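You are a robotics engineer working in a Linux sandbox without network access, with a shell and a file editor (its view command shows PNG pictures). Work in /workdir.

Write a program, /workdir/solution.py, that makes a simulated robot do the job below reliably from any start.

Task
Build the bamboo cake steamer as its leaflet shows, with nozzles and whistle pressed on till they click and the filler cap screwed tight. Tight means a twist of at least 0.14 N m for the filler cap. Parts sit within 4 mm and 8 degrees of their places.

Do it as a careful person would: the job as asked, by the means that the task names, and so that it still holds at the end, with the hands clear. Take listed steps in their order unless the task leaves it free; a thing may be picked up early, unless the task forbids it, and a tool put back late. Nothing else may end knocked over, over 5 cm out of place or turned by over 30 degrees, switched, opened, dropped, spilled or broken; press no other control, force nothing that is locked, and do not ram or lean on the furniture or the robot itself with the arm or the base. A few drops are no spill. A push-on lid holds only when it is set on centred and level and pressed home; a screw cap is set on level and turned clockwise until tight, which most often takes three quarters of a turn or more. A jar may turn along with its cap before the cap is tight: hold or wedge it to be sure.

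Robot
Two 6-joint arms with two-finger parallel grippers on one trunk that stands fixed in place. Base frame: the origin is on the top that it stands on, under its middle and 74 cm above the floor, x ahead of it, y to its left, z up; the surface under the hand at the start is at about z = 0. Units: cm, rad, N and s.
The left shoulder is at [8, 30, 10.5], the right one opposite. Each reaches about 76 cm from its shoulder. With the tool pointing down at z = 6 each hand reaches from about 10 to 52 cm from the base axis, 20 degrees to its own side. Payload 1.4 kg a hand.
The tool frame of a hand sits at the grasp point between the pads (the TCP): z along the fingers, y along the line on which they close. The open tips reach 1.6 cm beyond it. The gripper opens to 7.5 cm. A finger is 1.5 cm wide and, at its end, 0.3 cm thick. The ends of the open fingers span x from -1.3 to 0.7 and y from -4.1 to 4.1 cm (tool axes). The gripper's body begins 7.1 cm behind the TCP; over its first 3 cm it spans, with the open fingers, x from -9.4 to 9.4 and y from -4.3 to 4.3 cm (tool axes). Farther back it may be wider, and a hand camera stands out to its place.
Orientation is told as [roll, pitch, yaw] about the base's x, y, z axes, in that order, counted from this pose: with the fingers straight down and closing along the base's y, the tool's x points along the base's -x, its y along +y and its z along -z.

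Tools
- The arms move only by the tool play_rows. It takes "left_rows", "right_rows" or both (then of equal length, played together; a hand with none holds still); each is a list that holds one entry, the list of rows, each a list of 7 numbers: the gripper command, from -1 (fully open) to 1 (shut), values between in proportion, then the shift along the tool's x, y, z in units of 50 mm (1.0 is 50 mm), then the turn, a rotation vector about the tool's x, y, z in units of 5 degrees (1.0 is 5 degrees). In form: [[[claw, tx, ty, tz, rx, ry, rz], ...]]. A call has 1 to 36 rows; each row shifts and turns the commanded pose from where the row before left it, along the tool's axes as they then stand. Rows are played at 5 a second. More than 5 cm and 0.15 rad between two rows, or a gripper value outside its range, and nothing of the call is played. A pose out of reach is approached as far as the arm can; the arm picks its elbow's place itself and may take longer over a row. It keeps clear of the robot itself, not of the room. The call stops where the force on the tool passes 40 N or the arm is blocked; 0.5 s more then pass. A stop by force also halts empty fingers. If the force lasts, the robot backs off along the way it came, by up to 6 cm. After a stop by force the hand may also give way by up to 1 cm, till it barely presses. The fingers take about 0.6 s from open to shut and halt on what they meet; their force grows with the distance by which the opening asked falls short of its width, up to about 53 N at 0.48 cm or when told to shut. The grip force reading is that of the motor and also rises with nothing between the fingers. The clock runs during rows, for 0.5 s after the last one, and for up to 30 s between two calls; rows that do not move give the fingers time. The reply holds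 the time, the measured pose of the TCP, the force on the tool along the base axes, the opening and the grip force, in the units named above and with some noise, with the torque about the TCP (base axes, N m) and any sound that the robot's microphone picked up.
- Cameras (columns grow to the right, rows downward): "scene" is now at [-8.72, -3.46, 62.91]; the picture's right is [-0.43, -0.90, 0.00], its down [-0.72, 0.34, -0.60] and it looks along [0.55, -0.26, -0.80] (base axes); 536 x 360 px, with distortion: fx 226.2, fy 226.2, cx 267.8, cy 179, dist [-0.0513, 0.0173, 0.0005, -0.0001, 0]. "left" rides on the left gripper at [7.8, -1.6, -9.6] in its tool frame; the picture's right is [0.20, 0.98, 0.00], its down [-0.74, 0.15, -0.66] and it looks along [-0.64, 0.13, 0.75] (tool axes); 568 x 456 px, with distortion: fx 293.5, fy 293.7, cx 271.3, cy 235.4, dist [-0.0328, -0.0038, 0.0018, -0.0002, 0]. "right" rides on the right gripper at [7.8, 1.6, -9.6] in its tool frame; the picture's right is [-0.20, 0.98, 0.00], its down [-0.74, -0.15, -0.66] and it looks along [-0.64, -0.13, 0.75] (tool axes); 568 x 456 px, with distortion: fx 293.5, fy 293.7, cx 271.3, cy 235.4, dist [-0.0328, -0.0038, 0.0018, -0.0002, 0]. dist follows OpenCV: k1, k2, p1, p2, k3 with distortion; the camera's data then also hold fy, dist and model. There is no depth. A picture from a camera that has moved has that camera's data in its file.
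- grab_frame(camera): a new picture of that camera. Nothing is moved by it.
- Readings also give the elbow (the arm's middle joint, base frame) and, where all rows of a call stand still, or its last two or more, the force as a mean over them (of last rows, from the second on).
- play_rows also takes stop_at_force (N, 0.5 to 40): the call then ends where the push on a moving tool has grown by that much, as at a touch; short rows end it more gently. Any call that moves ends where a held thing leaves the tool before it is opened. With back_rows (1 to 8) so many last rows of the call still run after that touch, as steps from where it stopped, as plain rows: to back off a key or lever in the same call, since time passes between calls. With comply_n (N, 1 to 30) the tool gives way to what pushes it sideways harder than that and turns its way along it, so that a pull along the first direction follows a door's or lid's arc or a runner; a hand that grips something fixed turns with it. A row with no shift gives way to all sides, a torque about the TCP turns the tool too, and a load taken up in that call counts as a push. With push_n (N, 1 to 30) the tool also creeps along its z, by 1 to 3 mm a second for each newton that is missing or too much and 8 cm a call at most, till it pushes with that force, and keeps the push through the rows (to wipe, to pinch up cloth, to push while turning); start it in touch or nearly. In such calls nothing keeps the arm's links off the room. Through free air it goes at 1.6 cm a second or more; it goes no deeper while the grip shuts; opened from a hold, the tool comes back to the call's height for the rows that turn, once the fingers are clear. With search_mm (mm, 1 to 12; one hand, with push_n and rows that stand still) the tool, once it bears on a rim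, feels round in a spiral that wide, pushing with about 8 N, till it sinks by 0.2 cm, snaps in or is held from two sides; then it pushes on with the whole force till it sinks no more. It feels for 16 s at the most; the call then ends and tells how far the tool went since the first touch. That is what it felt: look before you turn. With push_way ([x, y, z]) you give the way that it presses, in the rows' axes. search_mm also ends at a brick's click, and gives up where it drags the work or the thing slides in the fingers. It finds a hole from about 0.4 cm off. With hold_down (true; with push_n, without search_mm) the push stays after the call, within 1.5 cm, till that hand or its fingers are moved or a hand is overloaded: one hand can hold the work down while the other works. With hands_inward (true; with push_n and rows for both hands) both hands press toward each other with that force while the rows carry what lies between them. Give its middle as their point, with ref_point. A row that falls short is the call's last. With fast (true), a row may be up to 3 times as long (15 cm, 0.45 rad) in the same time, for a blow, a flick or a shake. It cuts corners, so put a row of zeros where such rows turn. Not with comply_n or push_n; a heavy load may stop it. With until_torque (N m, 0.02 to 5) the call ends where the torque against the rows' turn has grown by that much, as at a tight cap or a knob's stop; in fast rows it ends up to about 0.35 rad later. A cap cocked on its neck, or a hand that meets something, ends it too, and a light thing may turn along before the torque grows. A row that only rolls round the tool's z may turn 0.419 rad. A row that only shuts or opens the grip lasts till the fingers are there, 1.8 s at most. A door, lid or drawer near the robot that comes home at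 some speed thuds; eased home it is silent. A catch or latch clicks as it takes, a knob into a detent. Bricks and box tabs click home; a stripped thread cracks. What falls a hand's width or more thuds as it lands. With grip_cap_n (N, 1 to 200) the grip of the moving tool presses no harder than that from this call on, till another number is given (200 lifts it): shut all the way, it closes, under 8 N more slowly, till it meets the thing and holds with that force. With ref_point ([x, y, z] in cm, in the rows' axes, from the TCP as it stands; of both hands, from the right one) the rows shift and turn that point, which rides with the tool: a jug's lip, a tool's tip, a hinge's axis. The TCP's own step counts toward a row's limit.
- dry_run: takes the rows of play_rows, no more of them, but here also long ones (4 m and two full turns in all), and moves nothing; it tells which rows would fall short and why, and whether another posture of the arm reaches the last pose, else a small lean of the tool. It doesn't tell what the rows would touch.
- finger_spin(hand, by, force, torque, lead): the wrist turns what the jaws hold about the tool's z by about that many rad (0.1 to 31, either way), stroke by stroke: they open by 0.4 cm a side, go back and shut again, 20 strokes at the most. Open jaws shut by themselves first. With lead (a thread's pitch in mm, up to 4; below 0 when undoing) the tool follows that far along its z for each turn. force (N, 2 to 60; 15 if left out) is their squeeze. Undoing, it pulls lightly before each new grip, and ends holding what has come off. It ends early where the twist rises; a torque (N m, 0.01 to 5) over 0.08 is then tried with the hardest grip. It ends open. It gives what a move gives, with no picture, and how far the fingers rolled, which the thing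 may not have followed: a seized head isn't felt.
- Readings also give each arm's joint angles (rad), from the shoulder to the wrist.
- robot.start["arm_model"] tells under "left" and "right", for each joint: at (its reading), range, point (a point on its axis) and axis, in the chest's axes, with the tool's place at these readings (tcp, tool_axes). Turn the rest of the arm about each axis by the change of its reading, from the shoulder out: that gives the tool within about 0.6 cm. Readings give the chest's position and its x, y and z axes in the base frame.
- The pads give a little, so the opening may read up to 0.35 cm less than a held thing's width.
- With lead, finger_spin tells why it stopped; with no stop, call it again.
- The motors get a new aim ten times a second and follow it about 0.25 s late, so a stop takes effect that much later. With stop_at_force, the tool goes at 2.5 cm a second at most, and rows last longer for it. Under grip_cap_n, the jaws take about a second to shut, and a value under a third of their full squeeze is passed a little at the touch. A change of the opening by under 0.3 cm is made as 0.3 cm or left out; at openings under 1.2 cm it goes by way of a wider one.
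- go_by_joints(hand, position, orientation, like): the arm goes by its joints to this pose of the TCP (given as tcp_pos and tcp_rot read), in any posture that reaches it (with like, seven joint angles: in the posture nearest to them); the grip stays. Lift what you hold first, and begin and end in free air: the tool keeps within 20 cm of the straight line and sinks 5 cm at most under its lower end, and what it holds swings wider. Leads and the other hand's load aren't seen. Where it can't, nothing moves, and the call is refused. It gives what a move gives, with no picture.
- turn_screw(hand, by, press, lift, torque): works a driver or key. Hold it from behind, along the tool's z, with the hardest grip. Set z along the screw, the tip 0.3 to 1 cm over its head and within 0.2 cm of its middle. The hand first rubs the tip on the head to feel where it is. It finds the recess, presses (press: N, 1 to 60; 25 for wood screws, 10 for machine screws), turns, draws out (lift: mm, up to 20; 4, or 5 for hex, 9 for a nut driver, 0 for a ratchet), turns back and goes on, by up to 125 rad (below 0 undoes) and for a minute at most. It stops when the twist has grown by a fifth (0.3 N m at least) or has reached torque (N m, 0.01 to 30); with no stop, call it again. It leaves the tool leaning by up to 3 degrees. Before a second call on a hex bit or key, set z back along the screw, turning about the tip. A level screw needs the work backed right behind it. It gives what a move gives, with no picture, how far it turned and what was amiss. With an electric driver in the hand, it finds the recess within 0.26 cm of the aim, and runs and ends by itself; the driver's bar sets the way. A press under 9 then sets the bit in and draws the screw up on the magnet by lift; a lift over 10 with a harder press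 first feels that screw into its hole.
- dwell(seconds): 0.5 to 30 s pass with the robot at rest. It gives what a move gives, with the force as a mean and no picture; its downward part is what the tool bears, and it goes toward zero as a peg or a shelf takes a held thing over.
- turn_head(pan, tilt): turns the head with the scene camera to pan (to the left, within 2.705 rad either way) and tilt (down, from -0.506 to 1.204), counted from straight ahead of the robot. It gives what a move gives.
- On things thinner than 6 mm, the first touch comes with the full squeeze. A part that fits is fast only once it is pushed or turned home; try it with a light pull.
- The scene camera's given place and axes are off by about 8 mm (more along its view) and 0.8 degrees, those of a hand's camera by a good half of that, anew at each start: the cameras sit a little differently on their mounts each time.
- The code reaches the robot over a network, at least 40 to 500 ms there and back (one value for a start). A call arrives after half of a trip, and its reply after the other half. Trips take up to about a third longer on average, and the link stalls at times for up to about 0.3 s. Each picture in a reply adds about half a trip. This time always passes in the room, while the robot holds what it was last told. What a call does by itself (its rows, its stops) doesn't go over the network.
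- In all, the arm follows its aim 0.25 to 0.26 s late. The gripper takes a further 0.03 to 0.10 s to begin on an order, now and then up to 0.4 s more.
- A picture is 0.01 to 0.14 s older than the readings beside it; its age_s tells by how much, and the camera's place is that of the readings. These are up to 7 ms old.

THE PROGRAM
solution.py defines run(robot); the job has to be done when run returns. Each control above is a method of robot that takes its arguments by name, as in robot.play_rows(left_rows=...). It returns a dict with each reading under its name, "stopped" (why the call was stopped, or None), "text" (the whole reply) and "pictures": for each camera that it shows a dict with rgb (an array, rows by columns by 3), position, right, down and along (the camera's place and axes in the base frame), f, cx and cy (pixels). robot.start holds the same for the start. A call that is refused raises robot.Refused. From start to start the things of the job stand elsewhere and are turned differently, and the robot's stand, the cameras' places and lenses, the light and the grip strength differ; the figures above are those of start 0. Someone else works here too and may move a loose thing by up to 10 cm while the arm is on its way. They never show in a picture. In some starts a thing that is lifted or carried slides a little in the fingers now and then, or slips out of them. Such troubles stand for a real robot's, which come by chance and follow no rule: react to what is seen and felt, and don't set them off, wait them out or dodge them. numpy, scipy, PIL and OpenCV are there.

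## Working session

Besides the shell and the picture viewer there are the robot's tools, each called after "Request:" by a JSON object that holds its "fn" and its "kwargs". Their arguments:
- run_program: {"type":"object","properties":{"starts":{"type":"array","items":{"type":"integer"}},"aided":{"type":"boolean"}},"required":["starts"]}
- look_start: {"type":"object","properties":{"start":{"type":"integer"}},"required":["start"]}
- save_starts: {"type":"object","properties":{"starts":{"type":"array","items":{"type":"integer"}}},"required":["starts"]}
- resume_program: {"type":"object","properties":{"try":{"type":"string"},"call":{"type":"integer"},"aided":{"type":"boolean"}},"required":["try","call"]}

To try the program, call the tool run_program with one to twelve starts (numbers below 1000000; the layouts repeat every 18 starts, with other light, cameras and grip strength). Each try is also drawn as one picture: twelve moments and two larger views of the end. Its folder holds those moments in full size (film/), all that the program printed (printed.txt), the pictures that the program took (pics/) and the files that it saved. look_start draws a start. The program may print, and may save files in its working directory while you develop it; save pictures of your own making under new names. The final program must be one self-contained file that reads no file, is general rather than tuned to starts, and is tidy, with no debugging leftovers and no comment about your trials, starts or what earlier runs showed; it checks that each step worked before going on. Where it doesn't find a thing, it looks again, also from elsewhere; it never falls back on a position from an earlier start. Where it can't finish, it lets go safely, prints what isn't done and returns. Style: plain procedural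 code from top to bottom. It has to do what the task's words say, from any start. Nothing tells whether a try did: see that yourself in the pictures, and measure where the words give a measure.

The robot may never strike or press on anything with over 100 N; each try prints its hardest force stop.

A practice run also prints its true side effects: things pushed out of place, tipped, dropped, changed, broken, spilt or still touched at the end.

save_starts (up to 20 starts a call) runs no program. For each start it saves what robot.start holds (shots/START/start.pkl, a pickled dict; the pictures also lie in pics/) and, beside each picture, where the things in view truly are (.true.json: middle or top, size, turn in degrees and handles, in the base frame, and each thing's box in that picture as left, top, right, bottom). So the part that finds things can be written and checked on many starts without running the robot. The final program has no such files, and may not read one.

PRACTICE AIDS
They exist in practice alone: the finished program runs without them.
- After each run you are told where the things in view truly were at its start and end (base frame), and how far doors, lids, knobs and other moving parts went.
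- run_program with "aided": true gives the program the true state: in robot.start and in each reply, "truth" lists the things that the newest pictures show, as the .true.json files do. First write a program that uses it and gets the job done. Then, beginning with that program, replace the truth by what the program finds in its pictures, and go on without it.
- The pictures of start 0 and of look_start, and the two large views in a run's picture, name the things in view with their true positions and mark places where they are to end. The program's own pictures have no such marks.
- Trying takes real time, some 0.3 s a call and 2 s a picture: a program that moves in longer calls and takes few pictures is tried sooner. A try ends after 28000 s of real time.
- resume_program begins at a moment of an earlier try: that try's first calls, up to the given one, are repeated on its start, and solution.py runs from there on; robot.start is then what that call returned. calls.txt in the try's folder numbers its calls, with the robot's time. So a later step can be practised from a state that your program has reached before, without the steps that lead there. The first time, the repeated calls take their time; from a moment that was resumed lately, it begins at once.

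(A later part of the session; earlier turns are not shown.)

```bash
cd /workdir && cat build.sh dev/trace.py dev/s.sh dev/ed.py dev/lib.py dev/fake.py dev/t8.py dev/ov.py; python3 tr.py; df -h /workdir; free -m; nproc; du -sh runs
```

```text
#!/bin/sh
# ./build.sh -> final ; ./build.sh dev [extra.py] -> with trace
cd /workdir
if [ "$1" = dev ]; then cat src/*.py dev/trace.py $2 > solution.py; else cat src/*.py | grep -v '# DEV' > solution.py; fi
python3 -m py_compile solution.py && rm -rf __pycache__


# ================= DEV TRACE (not part of the final program)
import pickle as _pk, time as _tm, traceback as _tb, copy as _cp
np.set_printoptions(precision=2, suppress=True, linewidth=250)
cv2.setNumThreads(1)
_S = Record(n=0, out=None, job=None, truth=None, log=[], depth=0, fits=[], clock=0)
_KIND = {'steamer boiler':'boiler','steam deck':'deck','sieve cup':'cup','bamboo tube':'tube','tube stopper':'stopper','push rod':'rod','steam nozzle':'nozzle','filler cap':'cap','steam whistle':'whistle'}
def say(*a): print(' '*_S.depth + ' '.join(map(str, a)), file=_S.out, flush=True)
def _p(T): return '(%.2f %.2f %.2f y%.0f l%.1f)' % (*T[:3,3], yaw_of(T)/DEG, min(lean_of(T), np.pi-lean_of(T))/DEG if 0 else lean_of(T)/DEG)
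class _Robot:
    def __init__(s, r): s._r = r; s.start = r.start; s.Refused = r.Refused
    def __getattr__(s, name):
        def call(**k):
            _S.n += 1
            try: r = getattr(s._r, name)(**k)
            except Exception as e:
                say('#%d %s REFUSED %s' % (_S.n, name, e)); _S.log.append((name, k, str(e))); raise
            _S.truth = r.get('truth', _S.truth); _S.clock = r.get('clock', _S.clock)
            q = dict(r); q['pictures'] = {c: {a: b for a, b in p.items() if a != 'rgb'} for c, p in (r.get('pictures') or {}).items()}
            _S.log.append((name, k, q))
            if name != 'grab_frame':
                h = k.get('hand') or ('left' if 'left_rows' in k else 'right'); rows = k.get(h+'_rows', [[]])[0]
                extra = {a: b for a, b in r.items() if a not in _S.keys and 'mean force' not in a and 'allow' not in a and a != 'truth' and not a.startswith('stopped')}
                say('#%d t%.0f %s %s n%d %s' % (_S.n, _S.clock, name[:4], h[0], len(rows), {a: b for a, b in k.items() if 'rows' not in a and a != 'push_way'} or ''), r.get(h+'_tcp_pos'),
                    'F', r.get(h+'_force'), 'M', r.get(h+'_moment'), 'o', r.get(h+'_opening'), 'g', r.get(h+'_grip_force'), (r['stopped'] or '').replace('the force on the tool changed by as much as was asked', 'TOUCH').split('; the commanded')[0], extra or '')
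            return r
        return call
def _wrap(name, pre=None, post=None):
    if name not in globals(): return
    f = globals()[name]
    def g(*a, **k):
        if pre: pre(*a, **k)
        _S.depth += bool(pre)
        try: r = f(*a, **k)
        except Setback as e:
            if not hasattr(e, 'told'): e.told = 1; say('SETBACK', e)
            raise
        finally: _S.depth -= bool(pre)
        if post: post(r, *a, **k)
        return r
    globals()[name] = g
def _ck(job):
    r, job.robot = job.robot, None; o, job.overviews = job.overviews, []
    _pk.dump(job, open('ck_%d.pkl' % _S.n, 'wb')); job.robot = r; job.overviews = o
def _id(job, part): return part.kind[:3] + str([p is part for p in job.parts].index(True))
def _looked(view, job, name, *a, **k):
    say('#%d LOOK %s' % (_S.n, name), ' '.join(_S.fits), 'lost:', [_id(job, p) for p in job.parts if p.lost]); _S.fits = []
    pts = [project(view, apply(where(p), facing_edges(view, SHAPES[p.kind], where(p))[:, :3])).astype(np.float16) for p in job.parts if not p.lost and (name == 'scene' or length(where(p)[:3,3]-where(view.camera)[:3,3]) < 40)]
    _pk.dump(pts, open('ov_%03d.pkl' % _S.n, 'wb'))
    if _S.truth:
        out = []
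        for t in _S.truth if isinstance(_S.truth, list) else _S.truth['things']:
            k = _KIND.get(t['name']); c = [p for p in job.parts if p.kind == k and not p.lost]
            if not c: continue
            mid = lambda p: apply(where(p), UP*SHAPES[k].height/2)[0]
            p = min(c, key=lambda p: length(mid(p)-t['centre']))
            if p.parent is not None or k == 'boiler': out.append('%s d%s z%s T%s' % (_id(job, p), mid(p)-t['centre'], t['foot_top_z'], t['tilt']))
        say('   truth', '; '.join(out))
def _played(r, job, arm, *a, **k):
    d = step_between(arm.command, arm.reading)
    say('     trail', d[:3], d[3:]/DEG, 'tool', _p(where(arm.tool)), 'held ' + _p(where(arm.held)) if arm.held else '')
_wrap('new_job', post=lambda r, *a: setattr(_S, 'job', r))
_wrap('measure', post=lambda m, job, view, part, allowed=None: m and allowed is None and _S.fits.append('%s:%d/%d' % (_id(job, part), 100*m.score, m.surprise)))
_wrap('search', post=lambda r, job, view, part, *a: _S.fits.append('%s%s:%d' % ('+' if r else '?', _id(job, part), 100*getattr(part, 'score', 0)) + (_p(where(part)) if r else '')))
_wrap('look', post=_looked)
_wrap('play', post=_played)
_wrap('fit', pre=lambda job, kind, *a: (say('==== FIT', kind, 'call', _S.n, 'cpu %.0f' % _tm.process_time()), _ck(job)))
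_wrap('tighten', pre=lambda job: (say('==== TIGHTEN call', _S.n), _ck(job)), post=lambda r, job: say('rel', _p(job.cap.pose)))
_wrap('take', pre=lambda job, arm, part, hold, *a: say('TAKE', arm.hand, _id(job, part), _p(where(part)), 'grip', _p(where(part) @ hold)))
_wrap('plan', post=lambda r, job, *a: say('plan %.1f' % job.cost, r[3] and _p(where(r[3].base) @ r[3].pose)))
_wrap('hunt', pre=lambda job, part: say('HUNT', _id(job, part)))
_wrap('plan_carry', post=lambda r, job, part, place, *a: say('plan', _id(job, part), '%.1f' % r[0], r[1].hand, _p(place)))
_wrap('line_up', pre=lambda *a: say('LINE UP'), post=lambda r, *a: say('place', _p(r)))
_wrap('lower', pre=lambda *a: say('LOWER'), post=lambda r, job, arm, place, *a: (setattr(_S, 'place', place), say('lowered %.2f' % (where(arm.held)-place)[2,3], (where(arm.held)-place)[:2,3])))
_wrap('press', pre=lambda *a, **k: say('PRESS'), post=lambda r, job, arm, f, **k: say('pressed', f, k or '', '%.2f' % (where(arm.held)-_S.place)[2,3], (where(arm.held)-_S.place)[:2,3], 'click' * job.clicked))
_wrap('let_go', pre=lambda job, arm, *a: (setattr(_S, 'last', arm.held), say('LET GO')), post=lambda r, *a: say('rel', _p(_S.last.pose)))
_run = run
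def run(robot):
    _S.out = open('out.txt', 'w'); _S.keys = set(robot.start) | {'stopped', 'text', 'pictures'}
    t = _tm.time()
    try:
        if RESUME:
            job = _S.job = _pk.load(open(RESUME, 'rb')); job.robot = _Robot(robot); _S.n = int(RESUME.split('_')[-1][:-4]); resumed(job)
        else: _run(_Robot(robot))
    except Exception:
        say(_tb.format_exc()); print(_tb.format_exc()[-500:])
    _pk.dump(_S.log, open('log.pkl', 'wb')); _ck(_S.job)
    st = dict(robot.start); st['pictures'] = {c: {a: b for a, b in p.items() if a != 'rgb'} for c, p in (st.get('pictures') or {}).items()}; _pk.dump(st, open('start.pkl', 'wb'))
    say('END calls %d clock %.0f real %.0f cpu %.0f' % (_S.n, _S.clock, _tm.time()-t, _tm.process_time()))
RESUME = None
#!/bin/sh
# summary of a run's log
for r in "$@"; do for f in /workdir/runs/$r/out.txt; do echo "######## $f"
grep -E "====|plan |TAKE|lowered|pressed|rel \(|SETBACK|HUNT|END|Error|heard|REFUSED" $f | grep -v "'heard': 'snap'" | sed -E 's/ +/ /g; s/ cpu [0-9]+//; s/plan ([0-9.]+) .*/p\1/; s/TAKE (.)[a-z]+ ([a-z0-9]+) \(([-0-9]+)\.[0-9]+ ([-0-9]+)\..*l([0-9]+)\.[0-9]\)/\1 \2 (\3,\4) t\5/; s/.*(#[0-9]+) .*heard.: /\1 HEARD/' | paste -sd'|' | sed 's/|==== /\n/g; s/FIT //g'; done; done
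import glob
def sub(name, old, new, count=1):
    p=glob.glob('/workdir/src/%s*'%name)[0] if '/' not in name else name
    s=open(p).read()
    assert old in s, (name, old)
    assert count==0 or s.count(old)==count, (name, old, s.count(old))
    open(p,'w').write(s.replace(old,new))
def redef(name, func, new):
    import re
    p=glob.glob('/workdir/src/%s*'%name)[0]; s=open(p).read()
    a=s.index('def %s('%func); m=re.search(r'\n\n\n|\Z',s[a:]); b=a+m.start()
    open(p,'w').write(s[:a]+new.strip('\n')+s[b:] if new.strip() else s[:a]+s[b+3:])
import glob as _g, pickle, sys, time, json
for _f in sorted(_g.glob('/workdir/src/*.py')): exec(compile(open(_f).read(),_f,'exec'))
np.set_printoptions(precision=2, suppress=True, linewidth=200)
KIND={'steamer boiler':'boiler','steam deck':'deck','sieve cup':'cup','bamboo tube':'tube','tube stopper':'stopper','push rod':'rod','steam nozzle':'nozzle','filler cap':'cap','steam whistle':'whistle'}
def old_shots(run):
    L=pickle.load(open(f'/workdir/runs/{run}/log.pkl','rb')); out=[]
    for r in L:
        if r['tag']!='shot': last=r
        else:
            for h,p in r['pictures'].items(): out.append((h,p,last,r.get('truth')))
    return L[0],out
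def overlay(job,view,sc=1.5,extra=()):
    im=cv2.resize(np.clip(view.image[...,::-1],0,255).astype(np.uint8),None,fx=sc,fy=sc,interpolation=cv2.INTER_CUBIC)
    pts=list(extra)
    for p in job.parts:
        if not p.lost:
            e,_=visible_edges(job,view,p,where(p)); pts.append((project(view,apply(where(p),e[:,:3])),(0,255,255)))
    for u,col in pts:
        for x in u: cv2.circle(im,tuple(np.round(((x+.5)*sc-.5)*8).astype(int).tolist()),5,col,-1,cv2.LINE_AA,3)
    return im[::-1,::-1].copy() if view.name in HANDS else im
def sheet(ims,cols,out='/workdir/v/a.png'):
    H=max(i.shape[0] for i in ims);W=max(i.shape[1] for i in ims)
    ims=[np.pad(i,((0,H-i.shape[0]),(0,W-i.shape[1]),(0,0))) for i in ims]
    while len(ims)%cols: ims.append(np.zeros_like(ims[0]))
    cv2.imwrite(out,np.vstack([np.hstack(ims[i:i+cols]) for i in range(0,len(ims),cols)]))
def true_parts(job,T,spread):
    T=[t for t in T if t['name'] in KIND and KIND[t['name']] not in('cap','whistle')]
    L=[(KIND[t['name']],upright([*t['centre'][:2],t['foot_top_z'][0]],t['yaw']*DEG)) for t in T]
    for k,p in list(L):
        if k=='rod': L+=[('cap',pose_of((0,18,0))@p),('whistle',pose_of((0,10,0))@p)]
    job.parts=[]
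    for k,p in L: job.parts.append(add_body(job,k,None,p,spread)); job.parts[-1].lost=False
# kinematic stand-in to shake out coding errors: no pictures, truth-initialised
import sys,pickle,json,os,time
os.chdir('/tmp'); exec(compile(open('/workdir/solution.py').read(),'/workdir/solution.py','exec'))
i=int(sys.argv[1]); st=pickle.load(open(f'/workdir/shots/{i}/start.pkl','rb'))
class Fake:
    start=st
    class Refused(Exception): pass
    P={h:tool_reading(st,h) for h in HANDS}; O={h:7.5 for h in HANDS}
    def play_rows(s,**k):
        for h in HANDS:
            for r in k.get(h+'_rows',[[]])[0]:
                r=np.array(r); assert length(r[1:4])<=1 and length(r[4:])*5*DEG<=.15,r
                s.P[h]=s.P[h]@pose_of(r[1:4]*5,turn(r[4:]*5*DEG)); s.O[h]=3.75*(1-r[0]) or s.w
        d=dict(stopped=None,text='')
        for h in HANDS: d.update({h+'_tcp_pos':s.P[h][:3,3].round(2).tolist(),h+'_tcp_rot':Rotation.from_matrix(s.P[h][:3,:3]@FINGERS_DOWN).as_euler('xyz'),h+'_opening':s.O[h],h+'_force':[0,0,0],h+'_moment':[0,0,0]})
        return d
rb=Fake()
def look(job,name,*a,**k):
    if job.boiler.lost:
        T=json.load(open(f'/workdir/shots/{i}/pics/000_scene.true.json'))['things']
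        L=[(_KIND[t['name']],upright([*t['centre'][:2],t['foot_top_z'][0]],t['yaw']*DEG)) for t in T if t['name'] in _KIND]
        r=[p for k,p in L if k=='rod'][0]; L+=[('cap',pose_of((0,18,0))@r),('whistle',pose_of((0,10,0))@r)]+[('nozzle',pose_of((-26,y,0))@r) for y in (0,5,10)]
        for k,p in L: put(job,[q for q in job.parts if q.kind==k and q.lost][0],None,p,doubt(.1,.1,1,1))
    for p in job.parts: p.seen=True
def measure_fingers(*a): pass
_t=take
def take(job,arm,part,*a): rb.w=STEPS[part.kind].width; return _t(job,arm,part,*a)
run(rb)
from lib import *
ims=[]
for i in map(int,sys.argv[1:]):
    st=pickle.load(open(f'../shots/{i}/start.pkl','rb')); job=new_job(Record(start=st))
    ref=new_job(Record(start=st)); ref.parts=[]; true_parts(ref,json.load(open(f'../shots/{i}/pics/000_scene.true.json'))['things'],np.zeros(6))
    t=time.process_time(); v=make_view(job,'scene',st['pictures']['scene']); job.overviews.append(v); map_floor(job); search_all(job,v)
    out={}
    for p in job.parts:
        d=min([length(q.pose[:2,3]-p.pose[:2,3])+5*abs(q.pose[2,3]-p.pose[2,3]) for q in ref.parts if q.kind==p.kind]+[99])
        if hasattr(p,'score'): out.setdefault(p.kind[:3],[]).append(('(%d)' if p.lost else '%d' if d<3 or p.kind=='nozzle' else '%d!')%(100*p.score))
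    print(i,'%.1fs'%(time.process_time()-t),job.floor.right,job.floor.back,' '.join(k+' '+','.join(x) for k,x in out.items()))
    e=lambda m:project(v,FLOOR_CELLS[m&~(cv2.erode(m.astype(np.uint8),np.ones((3,3)))>0)])
    ims.append(overlay(job,v,1,[(e(job.floor.bench),(0,0,255)),(e(job.floor.trays),(255,0,255))]))
sheet(ims[:9],3)
import sys,cv2,numpy as np,glob,pickle,os
# usage: ov.py run cols scale n1 n2 ... (n or n:crop) -> v/a.png ; env RAW=1 no overlay, CROP=x0,y0,x1,y1 (upright picture)
run,cols,sc=glob.glob('/workdir/runs/'+sys.argv[1])[0],int(sys.argv[2]),float(sys.argv[3]); ims=[]
ns=[]
looks=sorted(int(f.split('_')[-1][:-4]) for f in glob.glob(run+'/ov_*.pkl'))
files=sorted((f for f in glob.glob(run+'/pics/*.png') if '/000_' not in f),key=lambda f:int(f.split('/')[-1].split('_')[0]))
if len(files)!=len(looks): print('counts',len(files),len(looks))
F=dict(zip(looks[::-1],files[::-1]))
for a in sys.argv[4:]:
    lo,hi=(a.split('-')*2)[:2]; ns+=[n for n in range(int(lo),int(hi)+1) if n in F]
for n in ns:
    f=F[n]; im=cv2.resize(cv2.imread(f),None,fx=sc,fy=sc,interpolation=cv2.INTER_AREA if sc<1 else cv2.INTER_CUBIC)
    if os.path.exists(run+'/ov_%03d.pkl'%n) and not os.environ.get('RAW'):
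        for u in pickle.load(open(run+'/ov_%03d.pkl'%n,'rb')):
            for x in u.astype(float)[::1 if sc>1.2 else 2]: cv2.circle(im,tuple(np.round(((x+.5)*sc-.5)*8).astype(int).tolist()),3,(0,255,255),-1,cv2.LINE_AA,3)
    if 'scene' not in f: im=im[::-1,::-1].copy()
    if os.environ.get('CROP'): x0,y0,x1,y1=[int(sc*int(a)) for a in os.environ['CROP'].split(',')]; im=im[y0:y1,x0:x1].copy()
    cv2.putText(im,str(n),(4,14),0,0.5,(0,255,255),1); ims.append(im)
H=max(i.shape[0] for i in ims);W=max(i.shape[1] for i in ims)
ims=[np.pad(i,((0,H-i.shape[0]),(0,W-i.shape[1]),(0,0))) for i in ims]
while len(ims)%cols: ims.append(np.zeros_like(ims[0]))
cv2.imwrite(os.environ.get('OUT','/workdir/v/a.png'),np.vstack([np.hstack(ims[i:i+cols]) for i in range(0,len(ims),cols)]))
== 0 L [39.84, 29.8, 13.36] R [8.6, -64.23, 13.13] head [-0.443, 0.922] cam [-8.72 -3.46 62.91] 226.2 293.5 293.5
  boiler: (36,-34,y176) | deck: (21,2,y-83) | cup: (12,-49) (32,-56) (14,-62) (32,-71) | tube: (34,14) (35,7) (36,-0) (51,-15) | stopper: (40,-49) (40,-56) (40,-64) (40,-71) | rod: (48,-68) | nozzle: (26,-47)
== 1 L [39.94, 29.77, 11.67] R [39.95, -29.75, 13.02] head [0.346, 1.016] cam [-9.02  2.51 62.18] 260.6 293.5 293.5
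  boiler: (36,18,y-89) | deck: (26,49,y-88) | cup: (32,-4) (16,-0) (25,-14) (32,-26) | tube: (41,60) (41,53) (41,46) (48,18) | stopper: (40,-4) (40,-11) (40,-19) (40,-26) | rod: (48,-23) | nozzle: (32,-14)
== 2 L [39.79, 29.76, 13.26] R [39.84, -29.83, 13.09] head [0.356, 1.108] cam [-9.7   2.34 61.51] 249.6 293.5 293.5
  boiler: (31,12,y80) | deck: (27,45,y-84) | cup: (30,-8) (32,-16) (23,-15) (32,-31) | tube: (41,57) (42,50) (43,43) (46,11) | stopper: (40,-9) (40,-16) (40,-24) (40,-31) | rod: (48,-28) | nozzle: (14,-14)
== 3 L [39.89, 29.78, 12.18] R [39.68, -29.82, 13.13] head [0.284, 1.004] cam [-8.79  2.11 62.28] 294.9 293.5 293.5
  boiler: (32,12,y92) | deck: (24,44,y-94) | cup: (32,-9) (32,-16) (32,-24) (32,-31) | tube: (40,54) (40,47) (39,40) (45,10) | stopper: (40,-9) (40,-16) (40,-24) (40,-31) | rod: (48,-28) | nozzle: (19,-6)
== 4 L [40.0, 29.76, 11.66] R [39.76, -29.84, 13.08] head [0.209, 0.939] cam [-8.23  1.65 62.76] 244.1 293.5 293.5
  boiler: (32,6,y149) | deck: (22,43,y-92) | cup: (27,-14) (10,-15) (28,-27) (27,-36) | tube: (37,53) (37,46) (37,39) (41,33) | stopper: (35,-14) (35,-21) (35,-29) (35,-36) | rod: (43,-33) | nozzle: (24,-21)
== 5 L [39.9, 29.78, 12.88] R [40.01, -29.81, 13.05] head [0.333, 1.061] cam [-9.28  2.32 61.81] 222.9 293.5 293.5
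  boiler: (34,16,y-92) | deck: (27,49,y-83) | cup: (12,-7) (31,-16) (18,-18) (32,-26) | tube: (40,62) (41,54) (42,47) (51,16) | stopper: (40,-4) (40,-11) (40,-19) (40,-26) | rod: (48,-23) | nozzle: (32,-8)
== 6 L [39.85, 29.81, 12.54] R [39.85, -29.76, 13.08] head [0.272, 1.047] cam [-9.08  1.93 61.94] 263.4 293.5 293.5
  boiler: (27,11,y152) | deck: (24,47,y-92) | cup: (32,-13) (10,-14) (17,-13) (32,-31) | tube: (40,57) (40,50) (39,43) (48,24) | stopper: (40,-9) (40,-16) (40,-24) (40,-31) | rod: (48,-28) | nozzle: (31,-22)
== 7 L [39.86, 29.76, 13.18] R [8.65, -64.23, 13.13] head [-0.419, 1.044] cam [-9.41 -2.94 61.97] 280.2 293.5 293.5
  boiler: (30,-24,y-9) | deck: (27,5,y-83) | cup: (28,-47) (9,-48) (17,-69) (32,-71) | tube: (40,18) (41,11) (42,4) (40,-4) | stopper: (40,-49) (40,-56) (40,-64) (40,-71) | rod: (48,-68) | nozzle: (22,-50)
== 8 L [39.96, 29.77, 11.03] R [15.8, -53.9, 13.16] head [-0.36, 1.016] cam [-9.06 -2.61 62.17] 279.5 293.5 293.5
  boiler: (32,-20,y-173) | deck: (29,14,y-84) | cup: (28,-39) (32,-46) (26,-55) (32,-61) | tube: (43,27) (44,20) (44,12) (45,5) | stopper: (40,-39) (40,-46) (40,-54) (40,-61) | rod: (48,-58) | nozzle: (31,-52)
== 9 L [40.01, 29.79, 11.52] R [39.9, -29.8, 13.08] head [0.138, 1.155] cam [-9.71  0.88 61.22] 235.4 293.5 293.5
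  boiler: (22,2,y31) | deck: (25,36,y-94) | cup: (12,-17) (27,-26) (27,-34) (27,-41) | tube: (41,46) (40,38) (40,31) (44,13) | stopper: (35,-19) (35,-26) (35,-34) (35,-41) | rod: (43,-38) | nozzle: (25,-20)
== 10 L [39.87, 29.79, 13.05] R [39.95, -29.76, 13.04] head [0.229, 0.995] cam [-8.63  1.72 62.34] 293.1 293.5 293.5
  boiler: (35,11,y162) | deck: (28,46,y-96) | cup: (31,-8) (32,-22) (10,-8) (32,-31) | tube: (44,55) (43,48) (42,41) (38,27) | stopper: (40,-9) (40,-16) (40,-24) (40,-31) | rod: (48,-28) | nozzle: (23,-12)
== 11 L [39.86, 29.77, 12.9] R [39.83, -29.79, 13.08] head [0.201, 1.093] cam [-9.29  1.37 61.63] 228.8 293.5 293.5
  boiler: (36,12,y169) | deck: (28,47,y-89) | cup: (32,-9) (32,-16) (10,-9) (32,-31) | tube: (43,58) (43,51) (43,44) (56,37) | stopper: (40,-9) (40,-16) (40,-24) (40,-31) | rod: (48,-28) | nozzle: (24,-7)
== 12 L [39.9, 29.78, 12.34] R [39.86, -29.78, 13.09] head [0.209, 1.014] cam [-8.72  1.55 62.19] 264.7 293.5 293.5
  boiler: (28,12,y24) | deck: (29,46,y-93) | cup: (23,-26) (32,-16) (30,-24) (32,-31) | tube: (44,56) (44,49) (44,42) (48,5) | stopper: (40,-9) (40,-16) (40,-24) (40,-31) | rod: (48,-28) | nozzle: (22,-16)
== 13 L [39.81, 29.8, 13.13] R [39.75, -29.79, 12.95] head [0.25, 1.121] cam [-9.58  1.63 61.43] 256.9 293.5 293.5
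  boiler: (29,12,y4) | deck: (28,45,y-98) | cup: (32,-9) (26,-9) (18,-20) (32,-31) | tube: (44,53) (43,46) (42,39) (48,23) | stopper: (40,-9) (40,-16) (40,-24) (40,-31) | rod: (48,-28) | nozzle: (5,-12)
== 14 L [39.7, 29.75, 13.22] R [39.73, -29.81, 13.1] head [0.288, 1.147] cam [-9.85  1.82 61.27] 245.2 293.5 293.5
  boiler: (23,17,y84) | deck: (21,51,y-84) | cup: (19,-18) (27,-11) (27,-18) (27,-26) | tube: (35,63) (36,56) (37,49) (42,20) | stopper: (35,-4) (35,-11) (35,-19) (35,-26) | rod: (43,-23) | nozzle: (26,-5)
== 15 L [39.9, 29.79, 12.39] R [39.73, -29.79, 13.13] head [0.337, 1.005] cam [-8.93  2.48 62.26] 257.2 293.5 293.5
  boiler: (28,10,y21) | deck: (24,42,y-85) | cup: (32,-14) (14,-7) (26,-24) (32,-31) | tube: (38,54) (39,47) (40,40) (51,8) | stopper: (40,-9) (40,-16) (40,-24) (40,-31) | rod: (48,-28) | nozzle: (14,-20)
== 16 L [39.91, 29.77, 11.65] R [39.86, -29.86, 13.08] head [0.414, 1.171] cam [-10.31   2.49  61.12] 284.1 293.5 293.5
  boiler: (30,17,y-91) | deck: (16,52,y-90) | cup: (10,-1) (20,-11) (24,-18) (27,-26) | tube: (31,63) (31,56) (31,48) (45,21) | stopper: (35,-4) (35,-11) (35,-19) (35,-26) | rod: (43,-23) | nozzle: (8,-8)
== 17 L [39.76, 29.81, 13.18] R [39.93, -29.82, 13.08] head [0.171, 1.114] cam [-9.42  1.14 61.49] 247.0 293.5 293.5
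  boiler: (37,18,y172) | deck: (28,46,y-94) | cup: (10,-6) (32,-16) (17,-14) (32,-31) | tube: (44,55) (43,48) (43,41) (51,-1) | stopper: (40,-9) (40,-16) (40,-24) (40,-31) | rod: (48,-28) | nozzle: (27,-11)
Filesystem      Size  Used Avail Use% Mounted on
/dev/vda        252G  2.3G   79G   3% /
               total        used        free      shared  buff/cache   available
Mem:            3984         344        3526          13         336        3640
Swap:              0           0           0
2
546M	runs
```

```bash
cd /workdir && ls runs/013_start3 runs/013_start3/film; dev/s.sh '013_start3' | head -80
```

```text
runs/013_start3:
calls.txt
ck_106.pkl
ck_124.pkl
ck_142.pkl
ck_159.pkl
ck_177.pkl
ck_193.pkl
ck_208.pkl
ck_225.pkl
ck_240.pkl
ck_255.pkl
ck_273.pkl
ck_28.pkl
ck_288.pkl
ck_304.pkl
ck_319.pkl
ck_334.pkl
ck_351.pkl
ck_370.pkl
ck_389.pkl
ck_45.pkl
ck_64.pkl
ck_81.pkl
film
film.png
log.pkl
out.txt
ov_004.pkl
ov_006.pkl
ov_009.pkl
ov_011.pkl
ov_013.pkl
ov_015.pkl
ov_017.pkl
ov_020.pkl
ov_022.pkl
ov_024.pkl
ov_026.pkl
ov_028.pkl
ov_031.pkl
ov_036.pkl
ov_038.pkl
ov_045.pkl
ov_048.pkl
ov_054.pkl
ov_056.pkl
ov_064.pkl
ov_067.pkl
ov_072.pkl
ov_074.pkl
ov_081.pkl
ov_083.pkl
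ov_106.pkl
ov_108.pkl
ov_113.pkl
ov_115.pkl
ov_124.pkl
ov_126.pkl
ov_132.pkl
ov_134.pkl
ov_142.pkl
ov_144.pkl
ov_149.pkl
ov_151.pkl
ov_159.pkl
ov_162.pkl
ov_167.pkl
ov_169.pkl
ov_177.pkl
ov_179.pkl
ov_184.pkl
ov_186.pkl
ov_193.pkl
ov_195.pkl
ov_200.pkl
ov_202.pkl
ov_208.pkl
ov_210.pkl
ov_216.pkl
ov_218.pkl
ov_225.pkl
ov_228.pkl
ov_233.pkl
ov_235.pkl
ov_240.pkl
ov_242.pkl
ov_248.pkl
ov_250.pkl
ov_255.pkl
ov_257.pkl
ov_262.pkl
ov_264.pkl
ov_273.pkl
ov_275.pkl
ov_280.pkl
ov_282.pkl
ov_288.pkl
ov_290.pkl
ov_295.pkl
ov_297.pkl
ov_304.pkl
ov_306.pkl
ov_312.pkl
ov_314.pkl
ov_319.pkl
ov_321.pkl
ov_326.pkl
ov_328.pkl
ov_334.pkl
ov_337.pkl
ov_343.pkl
ov_345.pkl
ov_351.pkl
ov_353.pkl
ov_359.pkl
ov_361.pkl
ov_370.pkl
ov_374.pkl
ov_380.pkl
ov_382.pkl
ov_388.pkl
pics
printed.txt
solution.py
start.pkl

runs/013_start3/film:
00_0s.png
01_19s.png
02_48s.png
03_93s.png
04_116s.png
05_155s.png
06_204s.png
07_262s.png
08_344s.png
09_483s.png
10_602s.png
11_715s.png
######## /workdir/runs/013_start3/out.txt
==== deck call 28| p11.7| l dec1 (24,44) t160| lowered 0.68 [-0.1 0.17]| pressed 3 0.38 [0.06 0.1 ] | rel (0.05 -0.07 7.28 y-180 l0.2)
whistle call 45| p1.0| r whi4 (47,-18) t160| lowered 0.28 [-0.08 -0.03]| pressed 28 0.01 [-0.05 -0.02] click| rel (10.00 4.21 1.05 y110 l0.4)
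cap call 64| p7.0| l cap2 (47,-10) t145| lowered 0.07 [-0.03 0. ]| pressed 6 0.06 [ 0.03 -0. ] | rel (-8.51 4.00 1.71 y100 l0.4)
TIGHTEN call 81|rel (-8.54 4.03 1.20 y100 l1.3)
nozzle call 106| p4.2| l noz19 (18,-6) t165| lowered 0.96 [0.07 0.01]| pressed 10 {'search_mm': 7} 0.05 [0.06 0.02] click| rel (-3.32 -3.49 1.05 y120 l0.4)
nozzle call 124| p4.5| l noz7 (7,-7) t170| lowered 0.83 [0.04 0.01]| pressed 10 {'search_mm': 7} 0.11 [0.08 0.03] click| rel (-9.92 -3.49 1.05 y-180 l1.3)
nozzle call 142| p4.9| l noz11 (22,-21) t155| lowered 0.82 [ 0.07 -0.08]| pressed 10 {'search_mm': 7} 0.08 [ 0.15 -0.03] click| rel (3.33 -3.50 1.03 y110 l1.1)
nozzle call 159| p5.3| r noz15 (25,-31) t165| lowered 0.78 [-0.02 -0.02]| pressed 10 {'search_mm': 7} 0.07 [-0.12 0.05] click| rel (9.89 -3.58 1.07 y160 l0.9)
rod call 177| p2.0| r rod3 (47,-28) t145| lowered 0.15 [-0.06 0.07]| rel (4.99 4.84 1.07 y140 l0.5)
cup call 193| p0.4| r cup8 (32,-23) t160| lowered 0.23 [-0. -0.03]| rel (-0.02 0.08 1.68 y90 l1.0)
cup call 208| p0.3| r cup16 (32,-30) t155| lowered 0.23 [-0. -0.02]| rel (0.03 0.05 1.65 y160 l0.9)
cup call 225| p1.4| l cup20 (32,-9) t160| lowered 0.18 [ 0.01 -0.03]| rel (0.11 0.05 1.66 y90 l0.4)
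cup call 240| p0.4| l cup12 (32,-16) t155| lowered 0.15 [-0.03 0.03]| rel (0.06 -0.06 1.65 y100 l0.5)
tube call 255| p0.0| l tub13 (39,53) t160| lowered 0.93 [-0.07 -0.03]| pressed 3 -0.12 [-0. -0.07] | rel (-0.08 -0.07 1.87 y-60 l0.7)
tube call 273| p0.0| l tub9 (39,46) t160| lowered 0.05 [-0.05 -0.04]| rel (-0.10 -0.04 1.89 y-70 l1.9)
tube call 288| p0.0| l tub5 (38,39) t160| lowered -0.12 [0.1 0.04]| rel (0.04 0.09 1.89 y-60 l0.6)
tube call 304| p2.4| l tub17 (44,10) t160| lowered 0.04 [ 0.09 -0.17]| rel (-0.08 -0.02 1.92 y-40 l2.7)
stopper call 319| p2.5| l sto18 (39,-9) t155| lowered 0.24 [-0.07 0. ]| rel (0.08 0.01 5.27 y40 l0.4)
stopper call 334| p4.1| r sto6 (40,-30) t150| lowered 0.30 [0.08 0.01]| rel (-0.03 0.21 5.32 y120 l0.4)
stopper call 351| p4.1| r sto10 (40,-23) t145| lowered 0.30 [-0.05 -0.02]| pressed 3 0.29 [0.08 0.11] | rel (0.28 0.06 5.36 y20 l0.8)
stopper call 370| p5.1| l sto14 (40,-16) t145| lowered 0.25 [0.1 0.1]| rel (0.08 0.21 5.31 y90 l0.7)|END calls 389 clock 715 real 1334
```

View /workdir/start0/pics/000_scene.png

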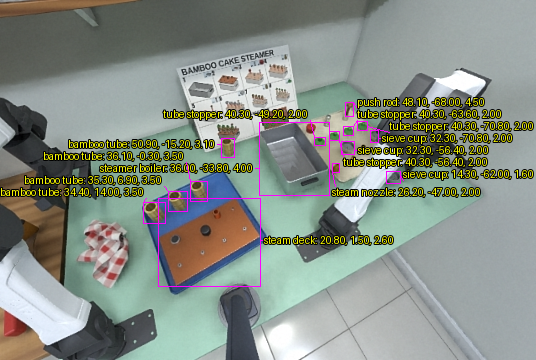

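View /workdir/runs/013_start3/film.png

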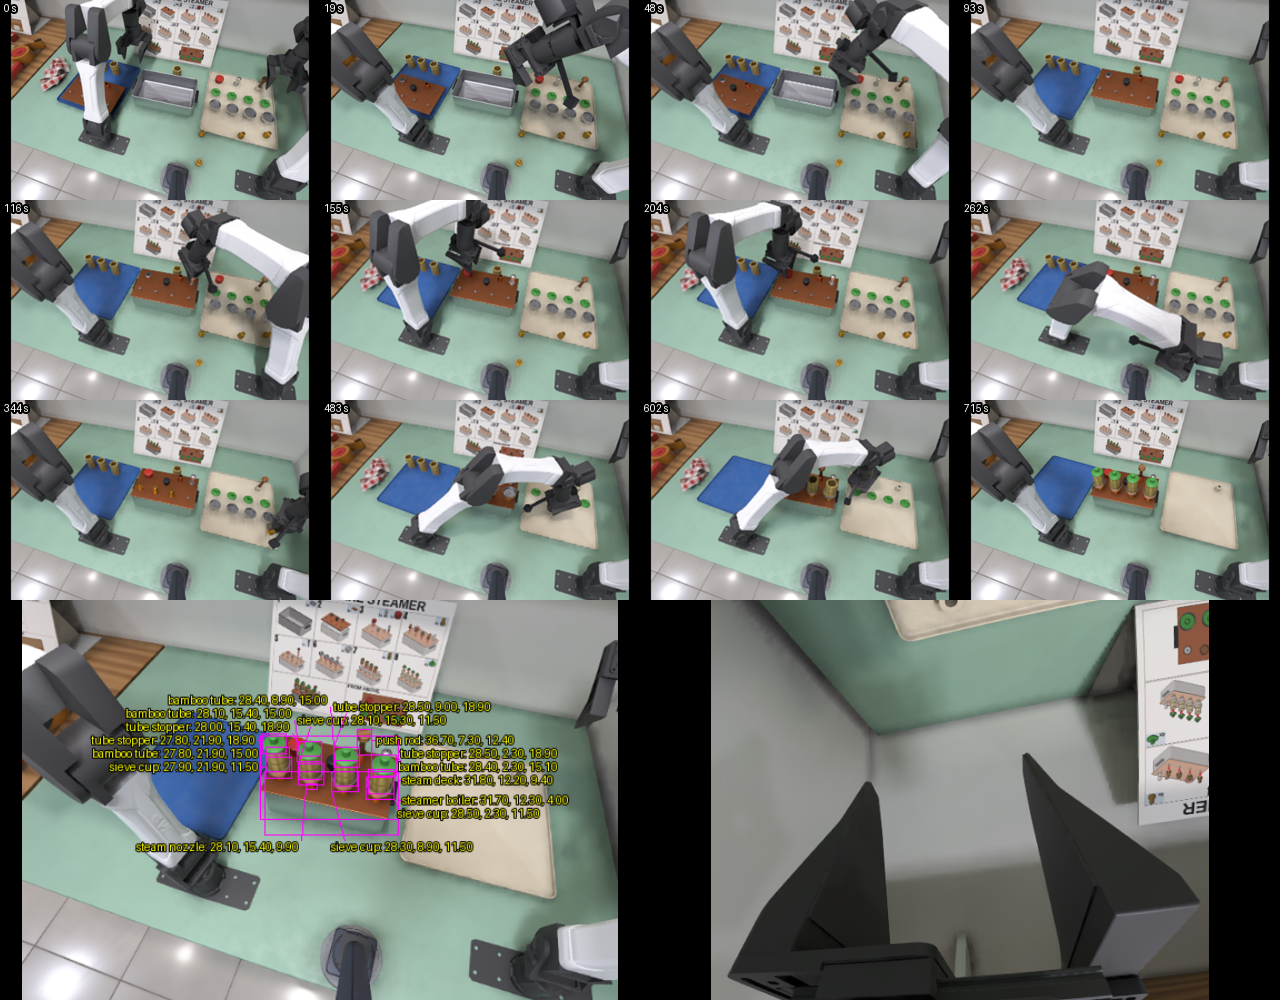

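```bash
cd /workdir && dev/s.sh '013_start8' '013_start1'; sed -n 1,60p runs/013_start3/out.txt | cut -c1-260
```

```text
######## /workdir/runs/013_start8/out.txt
==== deck call 29| p9.8| r dec1 (28,14) t155| lowered 0.25 [ 0.05 -0.08]| rel (0.05 -0.03 7.35 y-180 l0.1)
whistle call 45| p0.1| r whi4 (48,-48) t165| lowered 0.29 [-0.06 -0.03]| pressed 28 0.17 [-0.09 -0.08] click| rel (10.08 4.23 1.07 y-160 l0.1)
cap call 62| p3.2| r cap2 (47,-40) t160| lowered 0.56 [-0.15 -0.1 ]| pressed 10 {'search_mm': 7} 0.07 [ 0.04 -0.48] | pressed 6 0.08 [ 0.05 -0.49] | rel (-8.51 4.12 1.74 y-159 l0.5)
TIGHTEN call 83|rel (-8.45 4.10 1.21 y-159 l0.5)
nozzle call 111| p4.2| r noz7 (7,-53) t165| lowered 0.65 [0.11 0.02]| pressed 10 {'search_mm': 7} 0.02 [0.14 0.04] click| rel (-3.41 -3.60 1.02 y-70 l1.5)
nozzle call 129| p4.2| r noz15 (25,-61) t165| lowered 0.64 [ 0.1 -0.03]| pressed 10 {'search_mm': 7} 0.07 [0.1 0.03] click| rel (9.86 -3.68 1.07 y-90 l2.0)
nozzle call 147| p4.6| r noz19 (10,-46) t165| SETBACK the steamer is not where it was|lowered 0.06 [0.02 0.03]|rel (9.01 -67.99 0.02 y27 l0.4)
nozzle call 167| p0.4| r noz19 (9,-67) t160| SETBACK the arm fell short of its goal| SETBACK the arm fell short of its goal|lowered 0.07 [ 0.04 -0.07]|rel (9.04 -68.05 0.03 y27 l0.6)
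nozzle call 185| p0.5| r noz11 (30,-51) t160| SETBACK the steamer is not where it was|#193 HEARD'thud'}|END calls 193 clock 423 real 744
######## /workdir/runs/013_start1/out.txt
==== deck call 28| p14.4| l dec1 (25,49) t160| lowered 0.12 [ 0.05 -0.08]| rel (-0.07 0.00 7.24 y-180 l0.1)
whistle call 43| p2.0| r whi4 (48,-13) t150| lowered 0.18 [-0.06 0.09]| pressed 28 -0.01 [0.01 0.18] click| rel (9.93 4.23 1.04 y120 l0.3)
cap call 62| p5.0| l cap2 (48,-5) t155| lowered 0.44 [-0.08 -0.03]| pressed 3 0.12 [ 0.02 -0.07] | pressed 6 0.12 [ 0.04 -0.02] | rel (-8.49 4.03 1.71 y120 l0.5)
TIGHTEN call 84|rel (-8.51 4.02 1.26 y120 l0.2)
nozzle call 108| p4.2| l noz15 (11,-7) t165| lowered 0.90 [0.03 0.05]| pressed 10 {'search_mm': 7} 0.11 [0.03 0.11] click| rel (3.34 -3.53 1.05 y140 l1.6)
nozzle call 127| p4.2| l noz11 (16,-16) t165| lowered 0.86 [ 0.07 -0.04]| pressed 10 {'search_mm': 7} 0.21 [0.11 0.03] click| rel (-9.94 -3.45 1.07 y170 l1.5)
nozzle call 145| p4.3| l noz19 (31,-14) t160| lowered 0.80 [ 0.07 -0.03]| pressed 10 {'search_mm': 7} 0.15 [ 0.09 -0.01] click| rel (-3.28 -3.52 1.04 y129 l1.4)
nozzle call 163| p5.6| r noz7 (25,-26) t160| lowered 0.67 [ 0.06 -0.07]| pressed 10 {'search_mm': 7} -0.03 [-0.07 -0.08] click| rel (9.88 -3.60 1.04 y170 l1.3)
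rod call 183| p8.0| r rod3 (47,-23) t160| lowered -0.03 [ 0.01 -0.01]| rel (11.02 8.00 -0.02 y85 l0.6)
rod call 200| p1.0| l rod3 (11,8) t160| lowered 0.24 [0. 0.03]| rel (5.02 4.83 1.05 y-140 l0.4)
cup call 218| p0.0| l cup8 (32,-4) t160| lowered 0.25 [ 0.02 -0.03]| rel (0.07 0.01 1.65 y120 l0.4)
cup call 234| p0.3| l cup20 (24,-13) t160| lowered 0.13 [0.07 0.06]| rel (0.06 0.06 1.62 y130 l2.7)
cup call 250| p0.7| l cup16 (16,-0) t160| lowered 0.20 [ 0.01 -0.03]| rel (0.03 -0.05 1.61 y110 l0.8)
cup call 266| p1.3| r cup12 (32,-25) t155| lowered 0.21 [-0.02 -0.09]| rel (-0.02 0.05 1.64 y140 l0.9)
tube call 282| p1.0| l tub13 (40,60) t160| lowered 0.11 [-0.01 -0.08]| rel (-0.08 -0.02 1.93 y-90 l0.6)
tube call 299| p0.0| l tub9 (40,52) t160| lowered 0.90 [-0.23 -0.28]| pressed 3 -0.09 [ 0.05 -0.21] | rel (-0.13 -0.10 1.84 y-91 l1.0)
tube call 316| p0.0| l tub5 (40,45) t160| lowered 0.04 [ 0.01 -0.12]| rel (-0.03 0.04 1.87 y-120 l1.9)
tube call 331| HUNT tub17| SETBACK a tube is nowhere to be seen
tube call 392| HUNT tub17| SETBACK the arm was stopped on its way
tube call 446| HUNT tub17| SETBACK the arm fell short of its goal
tube call 500| HUNT tub17| SETBACK a tube is nowhere to be seen|END calls 564 clock 1125 real 1900
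#1 t3 play l n9  [40.0, 29.79, 26.85] F [0.2, -0.7, 0.7] M [0.0, 0.03, -0.03] o 7.5 g 0.1  
     trail [ 0.   -0.08 -0.15] [0.   0.51 0.22] tool (40.00 29.79 26.85 y-0 l145.5) 
#2 t5 play r n9  [40.02, -29.96, 26.98] F [0.3, 0.9, -0.3] M [0.0, -0.02, -0.01] o 7.5 g 0.1  
     trail [ 0.02  0.04 -0.02] [-0.   -0.01 -0.17] tool (40.02 -29.96 26.98 y-0 l145.0) 
#3 t9 play l n17  [12.0, 63.3, 26.98] F [0.4, 0.2, 0.9] M [0.01, 0.02, -0.01] o 7.5 g 0.0  
     trail [ 0.1  -0.18 -0.02] [0.03 0.14 0.03] tool (12.00 63.30 26.98 y80 l145.0) 
#4 LOOK scene +dec1:61(23.88 43.56 0.40 y-94 l0.0) +boi0:85(30.94 11.34 0.00 y92 l0.0) +tub5:83(38.74 38.88 0.40 y0 l0.0) +tub9:82(39.26 46.04 0.40 y0 l0.0) +tub13:77(39.75 53.25 0.40 y-0 l0.0) ?tub17:49 +sto6:66(39.96 -32.04 0.40 y-0 l0.0) +sto10:65(39.82 -24
   truth boi0 d[-0.81 -0.74 -0.  ] z[0.0, 8.0] T0
#5 t18 play r n13  [25.59, -2.1, 26.96] F [0.4, -1.3, -0.5] M [-0.02, -0.01, 0.0] o 7.5 g 0.0  
     trail [ 0.09  0.05 -0.04] [0.11 0.15 0.14] tool (25.59 -2.10 26.96 y55 l145.0) 
#6 LOOK scene boi0:85/0 dec1:61/0 cup20:68/0 cup12:68/0 cup8:52/0 cup16:75/0 sto18:66/1 sto14:62/0 sto6:67/0 tub5:83/0 tub9:81/0 tub13:77/0 noz7:69/0 noz19:57/0 noz11:60/0 noz15:58/0 rod3:66/0 whi4:35/0 ?tub17:49 lost: ['tub17']
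   truth boi0 d[-0.73 -0.69  0.  ] z[0.0, 8.0] T0
#7 t23 play r n13  [39.87, -30.06, 26.99] F [-0.6, 0.3, 0.1] M [-0.02, 0.04, -0.02] o 7.5 g 0.1  
     trail [-0.13 -0.06 -0.01] [-0.23 -0.18  0.06] tool (39.87 -30.06 26.99 y0 l144.8) 
#8 t26 play l n13  [20.95, 36.65, 14.38] F [0.3, 0.1, 1.1] M [-0.02, 0.0, 0.0] o 7.5 g 0.1  
     trail [ 0.    0.13 -0.02] [-0.11 -0.2   0.01] tool (20.95 36.65 14.38 y66 l175.0) 
#9 LOOK left dec1:66/3 tub5:89/0 tub13:76/0 ?tub17:26 lost: ['tub17']
   truth boi0 d[-0.68 -0.57  0.  ] z[0.0, 8.0] T0
#10 t28 play l n4  [21.29, 37.64, 14.4] F [0.7, 0.1, 0.5] M [-0.02, 0.02, 0.01] o 7.5 g 0.0  
     trail [-0.09 -0.05 -0.04] [-0.09 -0.09 -0.34] tool (20.86 36.57 14.36 y66 l175.0) 
#11 LOOK left dec1:66/4 tub5:90/5 tub9:70/1 ?tub17:26 lost: ['tub17']
   truth boi0 d[-0.73 -0.63  0.  ] z[0.0, 8.0] T0
#12 t32 play l n16  [24.99, 14.53, 21.03] F [-1.0, 0.5, -0.5] M [-0.01, 0.0, 0.01] o 7.5 g 0.0  
     trail [-0.05  0.01 -0.09] [-0.3  -0.05  0.38] tool (23.37 14.31 20.90 y-19 l164.9) 
#13 LOOK left boi0:84/3 dec1:72/12 ?tub17:17 lost: ['tub17']
   truth boi0 d[-0.93 -0.62  0.  ] z[0.0, 8.0] T0
#14 t35 play l n9  [27.12, 18.13, 21.08] F [-0.3, -0.4, 0.2] M [0.01, 0.02, 0.03] o 7.5 g 0.1  
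     trail [ 0.1  -0.02 -0.01] [-0.11  0.01  0.01] tool (26.13 18.11 20.99 y-54 l164.9) 
#15 LOOK left boi0:81/3 +tub17:79(44.22 9.48 -0.00 y-0 l0.0) lost: []
   truth boi0 d[-0.91 -0.63  0.  ] z[0.0, 8.0] T0
#16 t37 play l n3  [27.11, 18.17, 21.09] F [-0.5, -0.9, 0.1] M [-0.04, 0.0, 0.04] o 2.52 g 0.0  
     trail [ 0.09  0.02 -0.  ] [-0.11  0.01  0.01] tool (26.27 18.14 20.98 y-54 l164.5) 
#17 LOOK left boi0:78/1 tub17:79/0 lost: []
   truth boi0 d[-0.91 -0.63  0.01] z[0.0, 8.0] T0
#18 t42 play l n24  [12.24, 64.3, 27.86] F [0.4, -1.0, -0.3] M [0.01, 0.03, -0.01] o 7.48 g 0.0  
     trail [ 0.07 -0.02  0.02] [-0.05  0.08 -0.11] tool (12.35 63.28 27.29 y80 l145.1) 
#19 t46 play r n14  [23.55, -0.24, 21.14] F [0.1, -1.5, 0.2] M [0.01, 0.0, 0.02] o 7.5 g 0.1  
     trail [-0.08  0.12  0.13] [ 0.18 -0.11 -0.18] tool (23.55 -0.24 21.14 y59 l154.8) 
#20 LOOK right boi0:79/3 tub17:80/1 lost: []
   truth boi0 d[-0.79 -0.61  0.01] z[0.0, 8.0] T0
#21 t48 play r n7  [31.53, -3.02, 19.74] F [-0.3, -0.5, -0.7] M [0.02, -0.01, 0.0] o 7.5 g 0.2  
     trail [-0.02 -0.09 -0.11] [ 0.04 -0.24 -0.25] tool (30.29 -2.38 20.91 y87 l154.9) 
#22 LOOK right boi0:91/7 tub17:86/1 lost: []
   truth boi0 d[-0.61 -0.36 -0.  ] z[0.0, 8.0] T0
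#23 t52 play r n11  [34.1, -25.96, 14.29] F [-0.1, 0.8, -0.6] M [-0.01, 0.01, 0.0] o 7.5 g 0.1  
     trail [-0.17  0.22  0.09] [-0.02 -0.06  0.22] tool (34.08 -25.89 14.89 y45 l175.0) 
#24 LOOK right cup16:78/1 cup8:75/2 cup12:65/2 sto6:84/0 sto10:74/0 cup20:65/0 sto14:62/0 sto18:65/1 cap2:73/2 rod3:53/1 whi4:60/0 lost: []
   truth boi0 d[-0.55 -0.39 -0.01] z[0.0, 8.0] T0
#25 t55 play r n12  [32.71, -18.58, 14.5] F [-0.5, 0.4, 0.8] M [-0.02, -0.03, 0.05] o 7.5 g 0.1  
     trail [-0.04  0.12  0.03] [0.19 0.   0.11] tool (32.20 -18.57 14.83 y-13 l175.1) 
#26 LOOK right cup12:75/2 cup20:73/3 cup8:67/2 cup16:73/1 sto14:73/1 sto18:78/0 sto10:76/1 cap2:58/1 noz15:75/1 rod3:62/0 whi4:53/0 lost: []
   truth boi0 d[-0.56 -0.39 -0.01] z[0.0, 8.0] T0
#27 t57 play r n3  [32.66, -18.64, 14.48] F [0.9, 0.2, -0.3] M [-0.01, 0.01, 0.01] o 2.46 g 0.1  
     trail [-0.09  0.06  0.01] [-0.06 -0.04 -0.01] tool (32.12 -18.72 14.79 y-13 l175.0) 
#28 LOOK right cup12:72/0 cup20:74/3 cup8:64/1 cup16:71/2 sto14:78/1 sto18:80/1 sto10:70/1 sto6:67/3 cap2:74/0 noz15:74/1 whi4:51/0 lost: []
   truth boi0 d[-0.56 -0.37 -0.01] z[0.0, 8.0] T0
==== FIT deck call 28 cpu 13
 plan 11.7 (31.15 11.93 7.19 y-88 l0.1)
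 TAKE left dec1 (24.08 44.16 0.40 y-94 l0.0) grip (24.97 44.10 4.34 y-4 l160.0)
  #29 t61 play r n9  [39.33, -30.2, 25.65] F [-0.3, 0.0, -1.2] M [-0.03, -0.01, -0.01] o 7.48 g 0.1  
```

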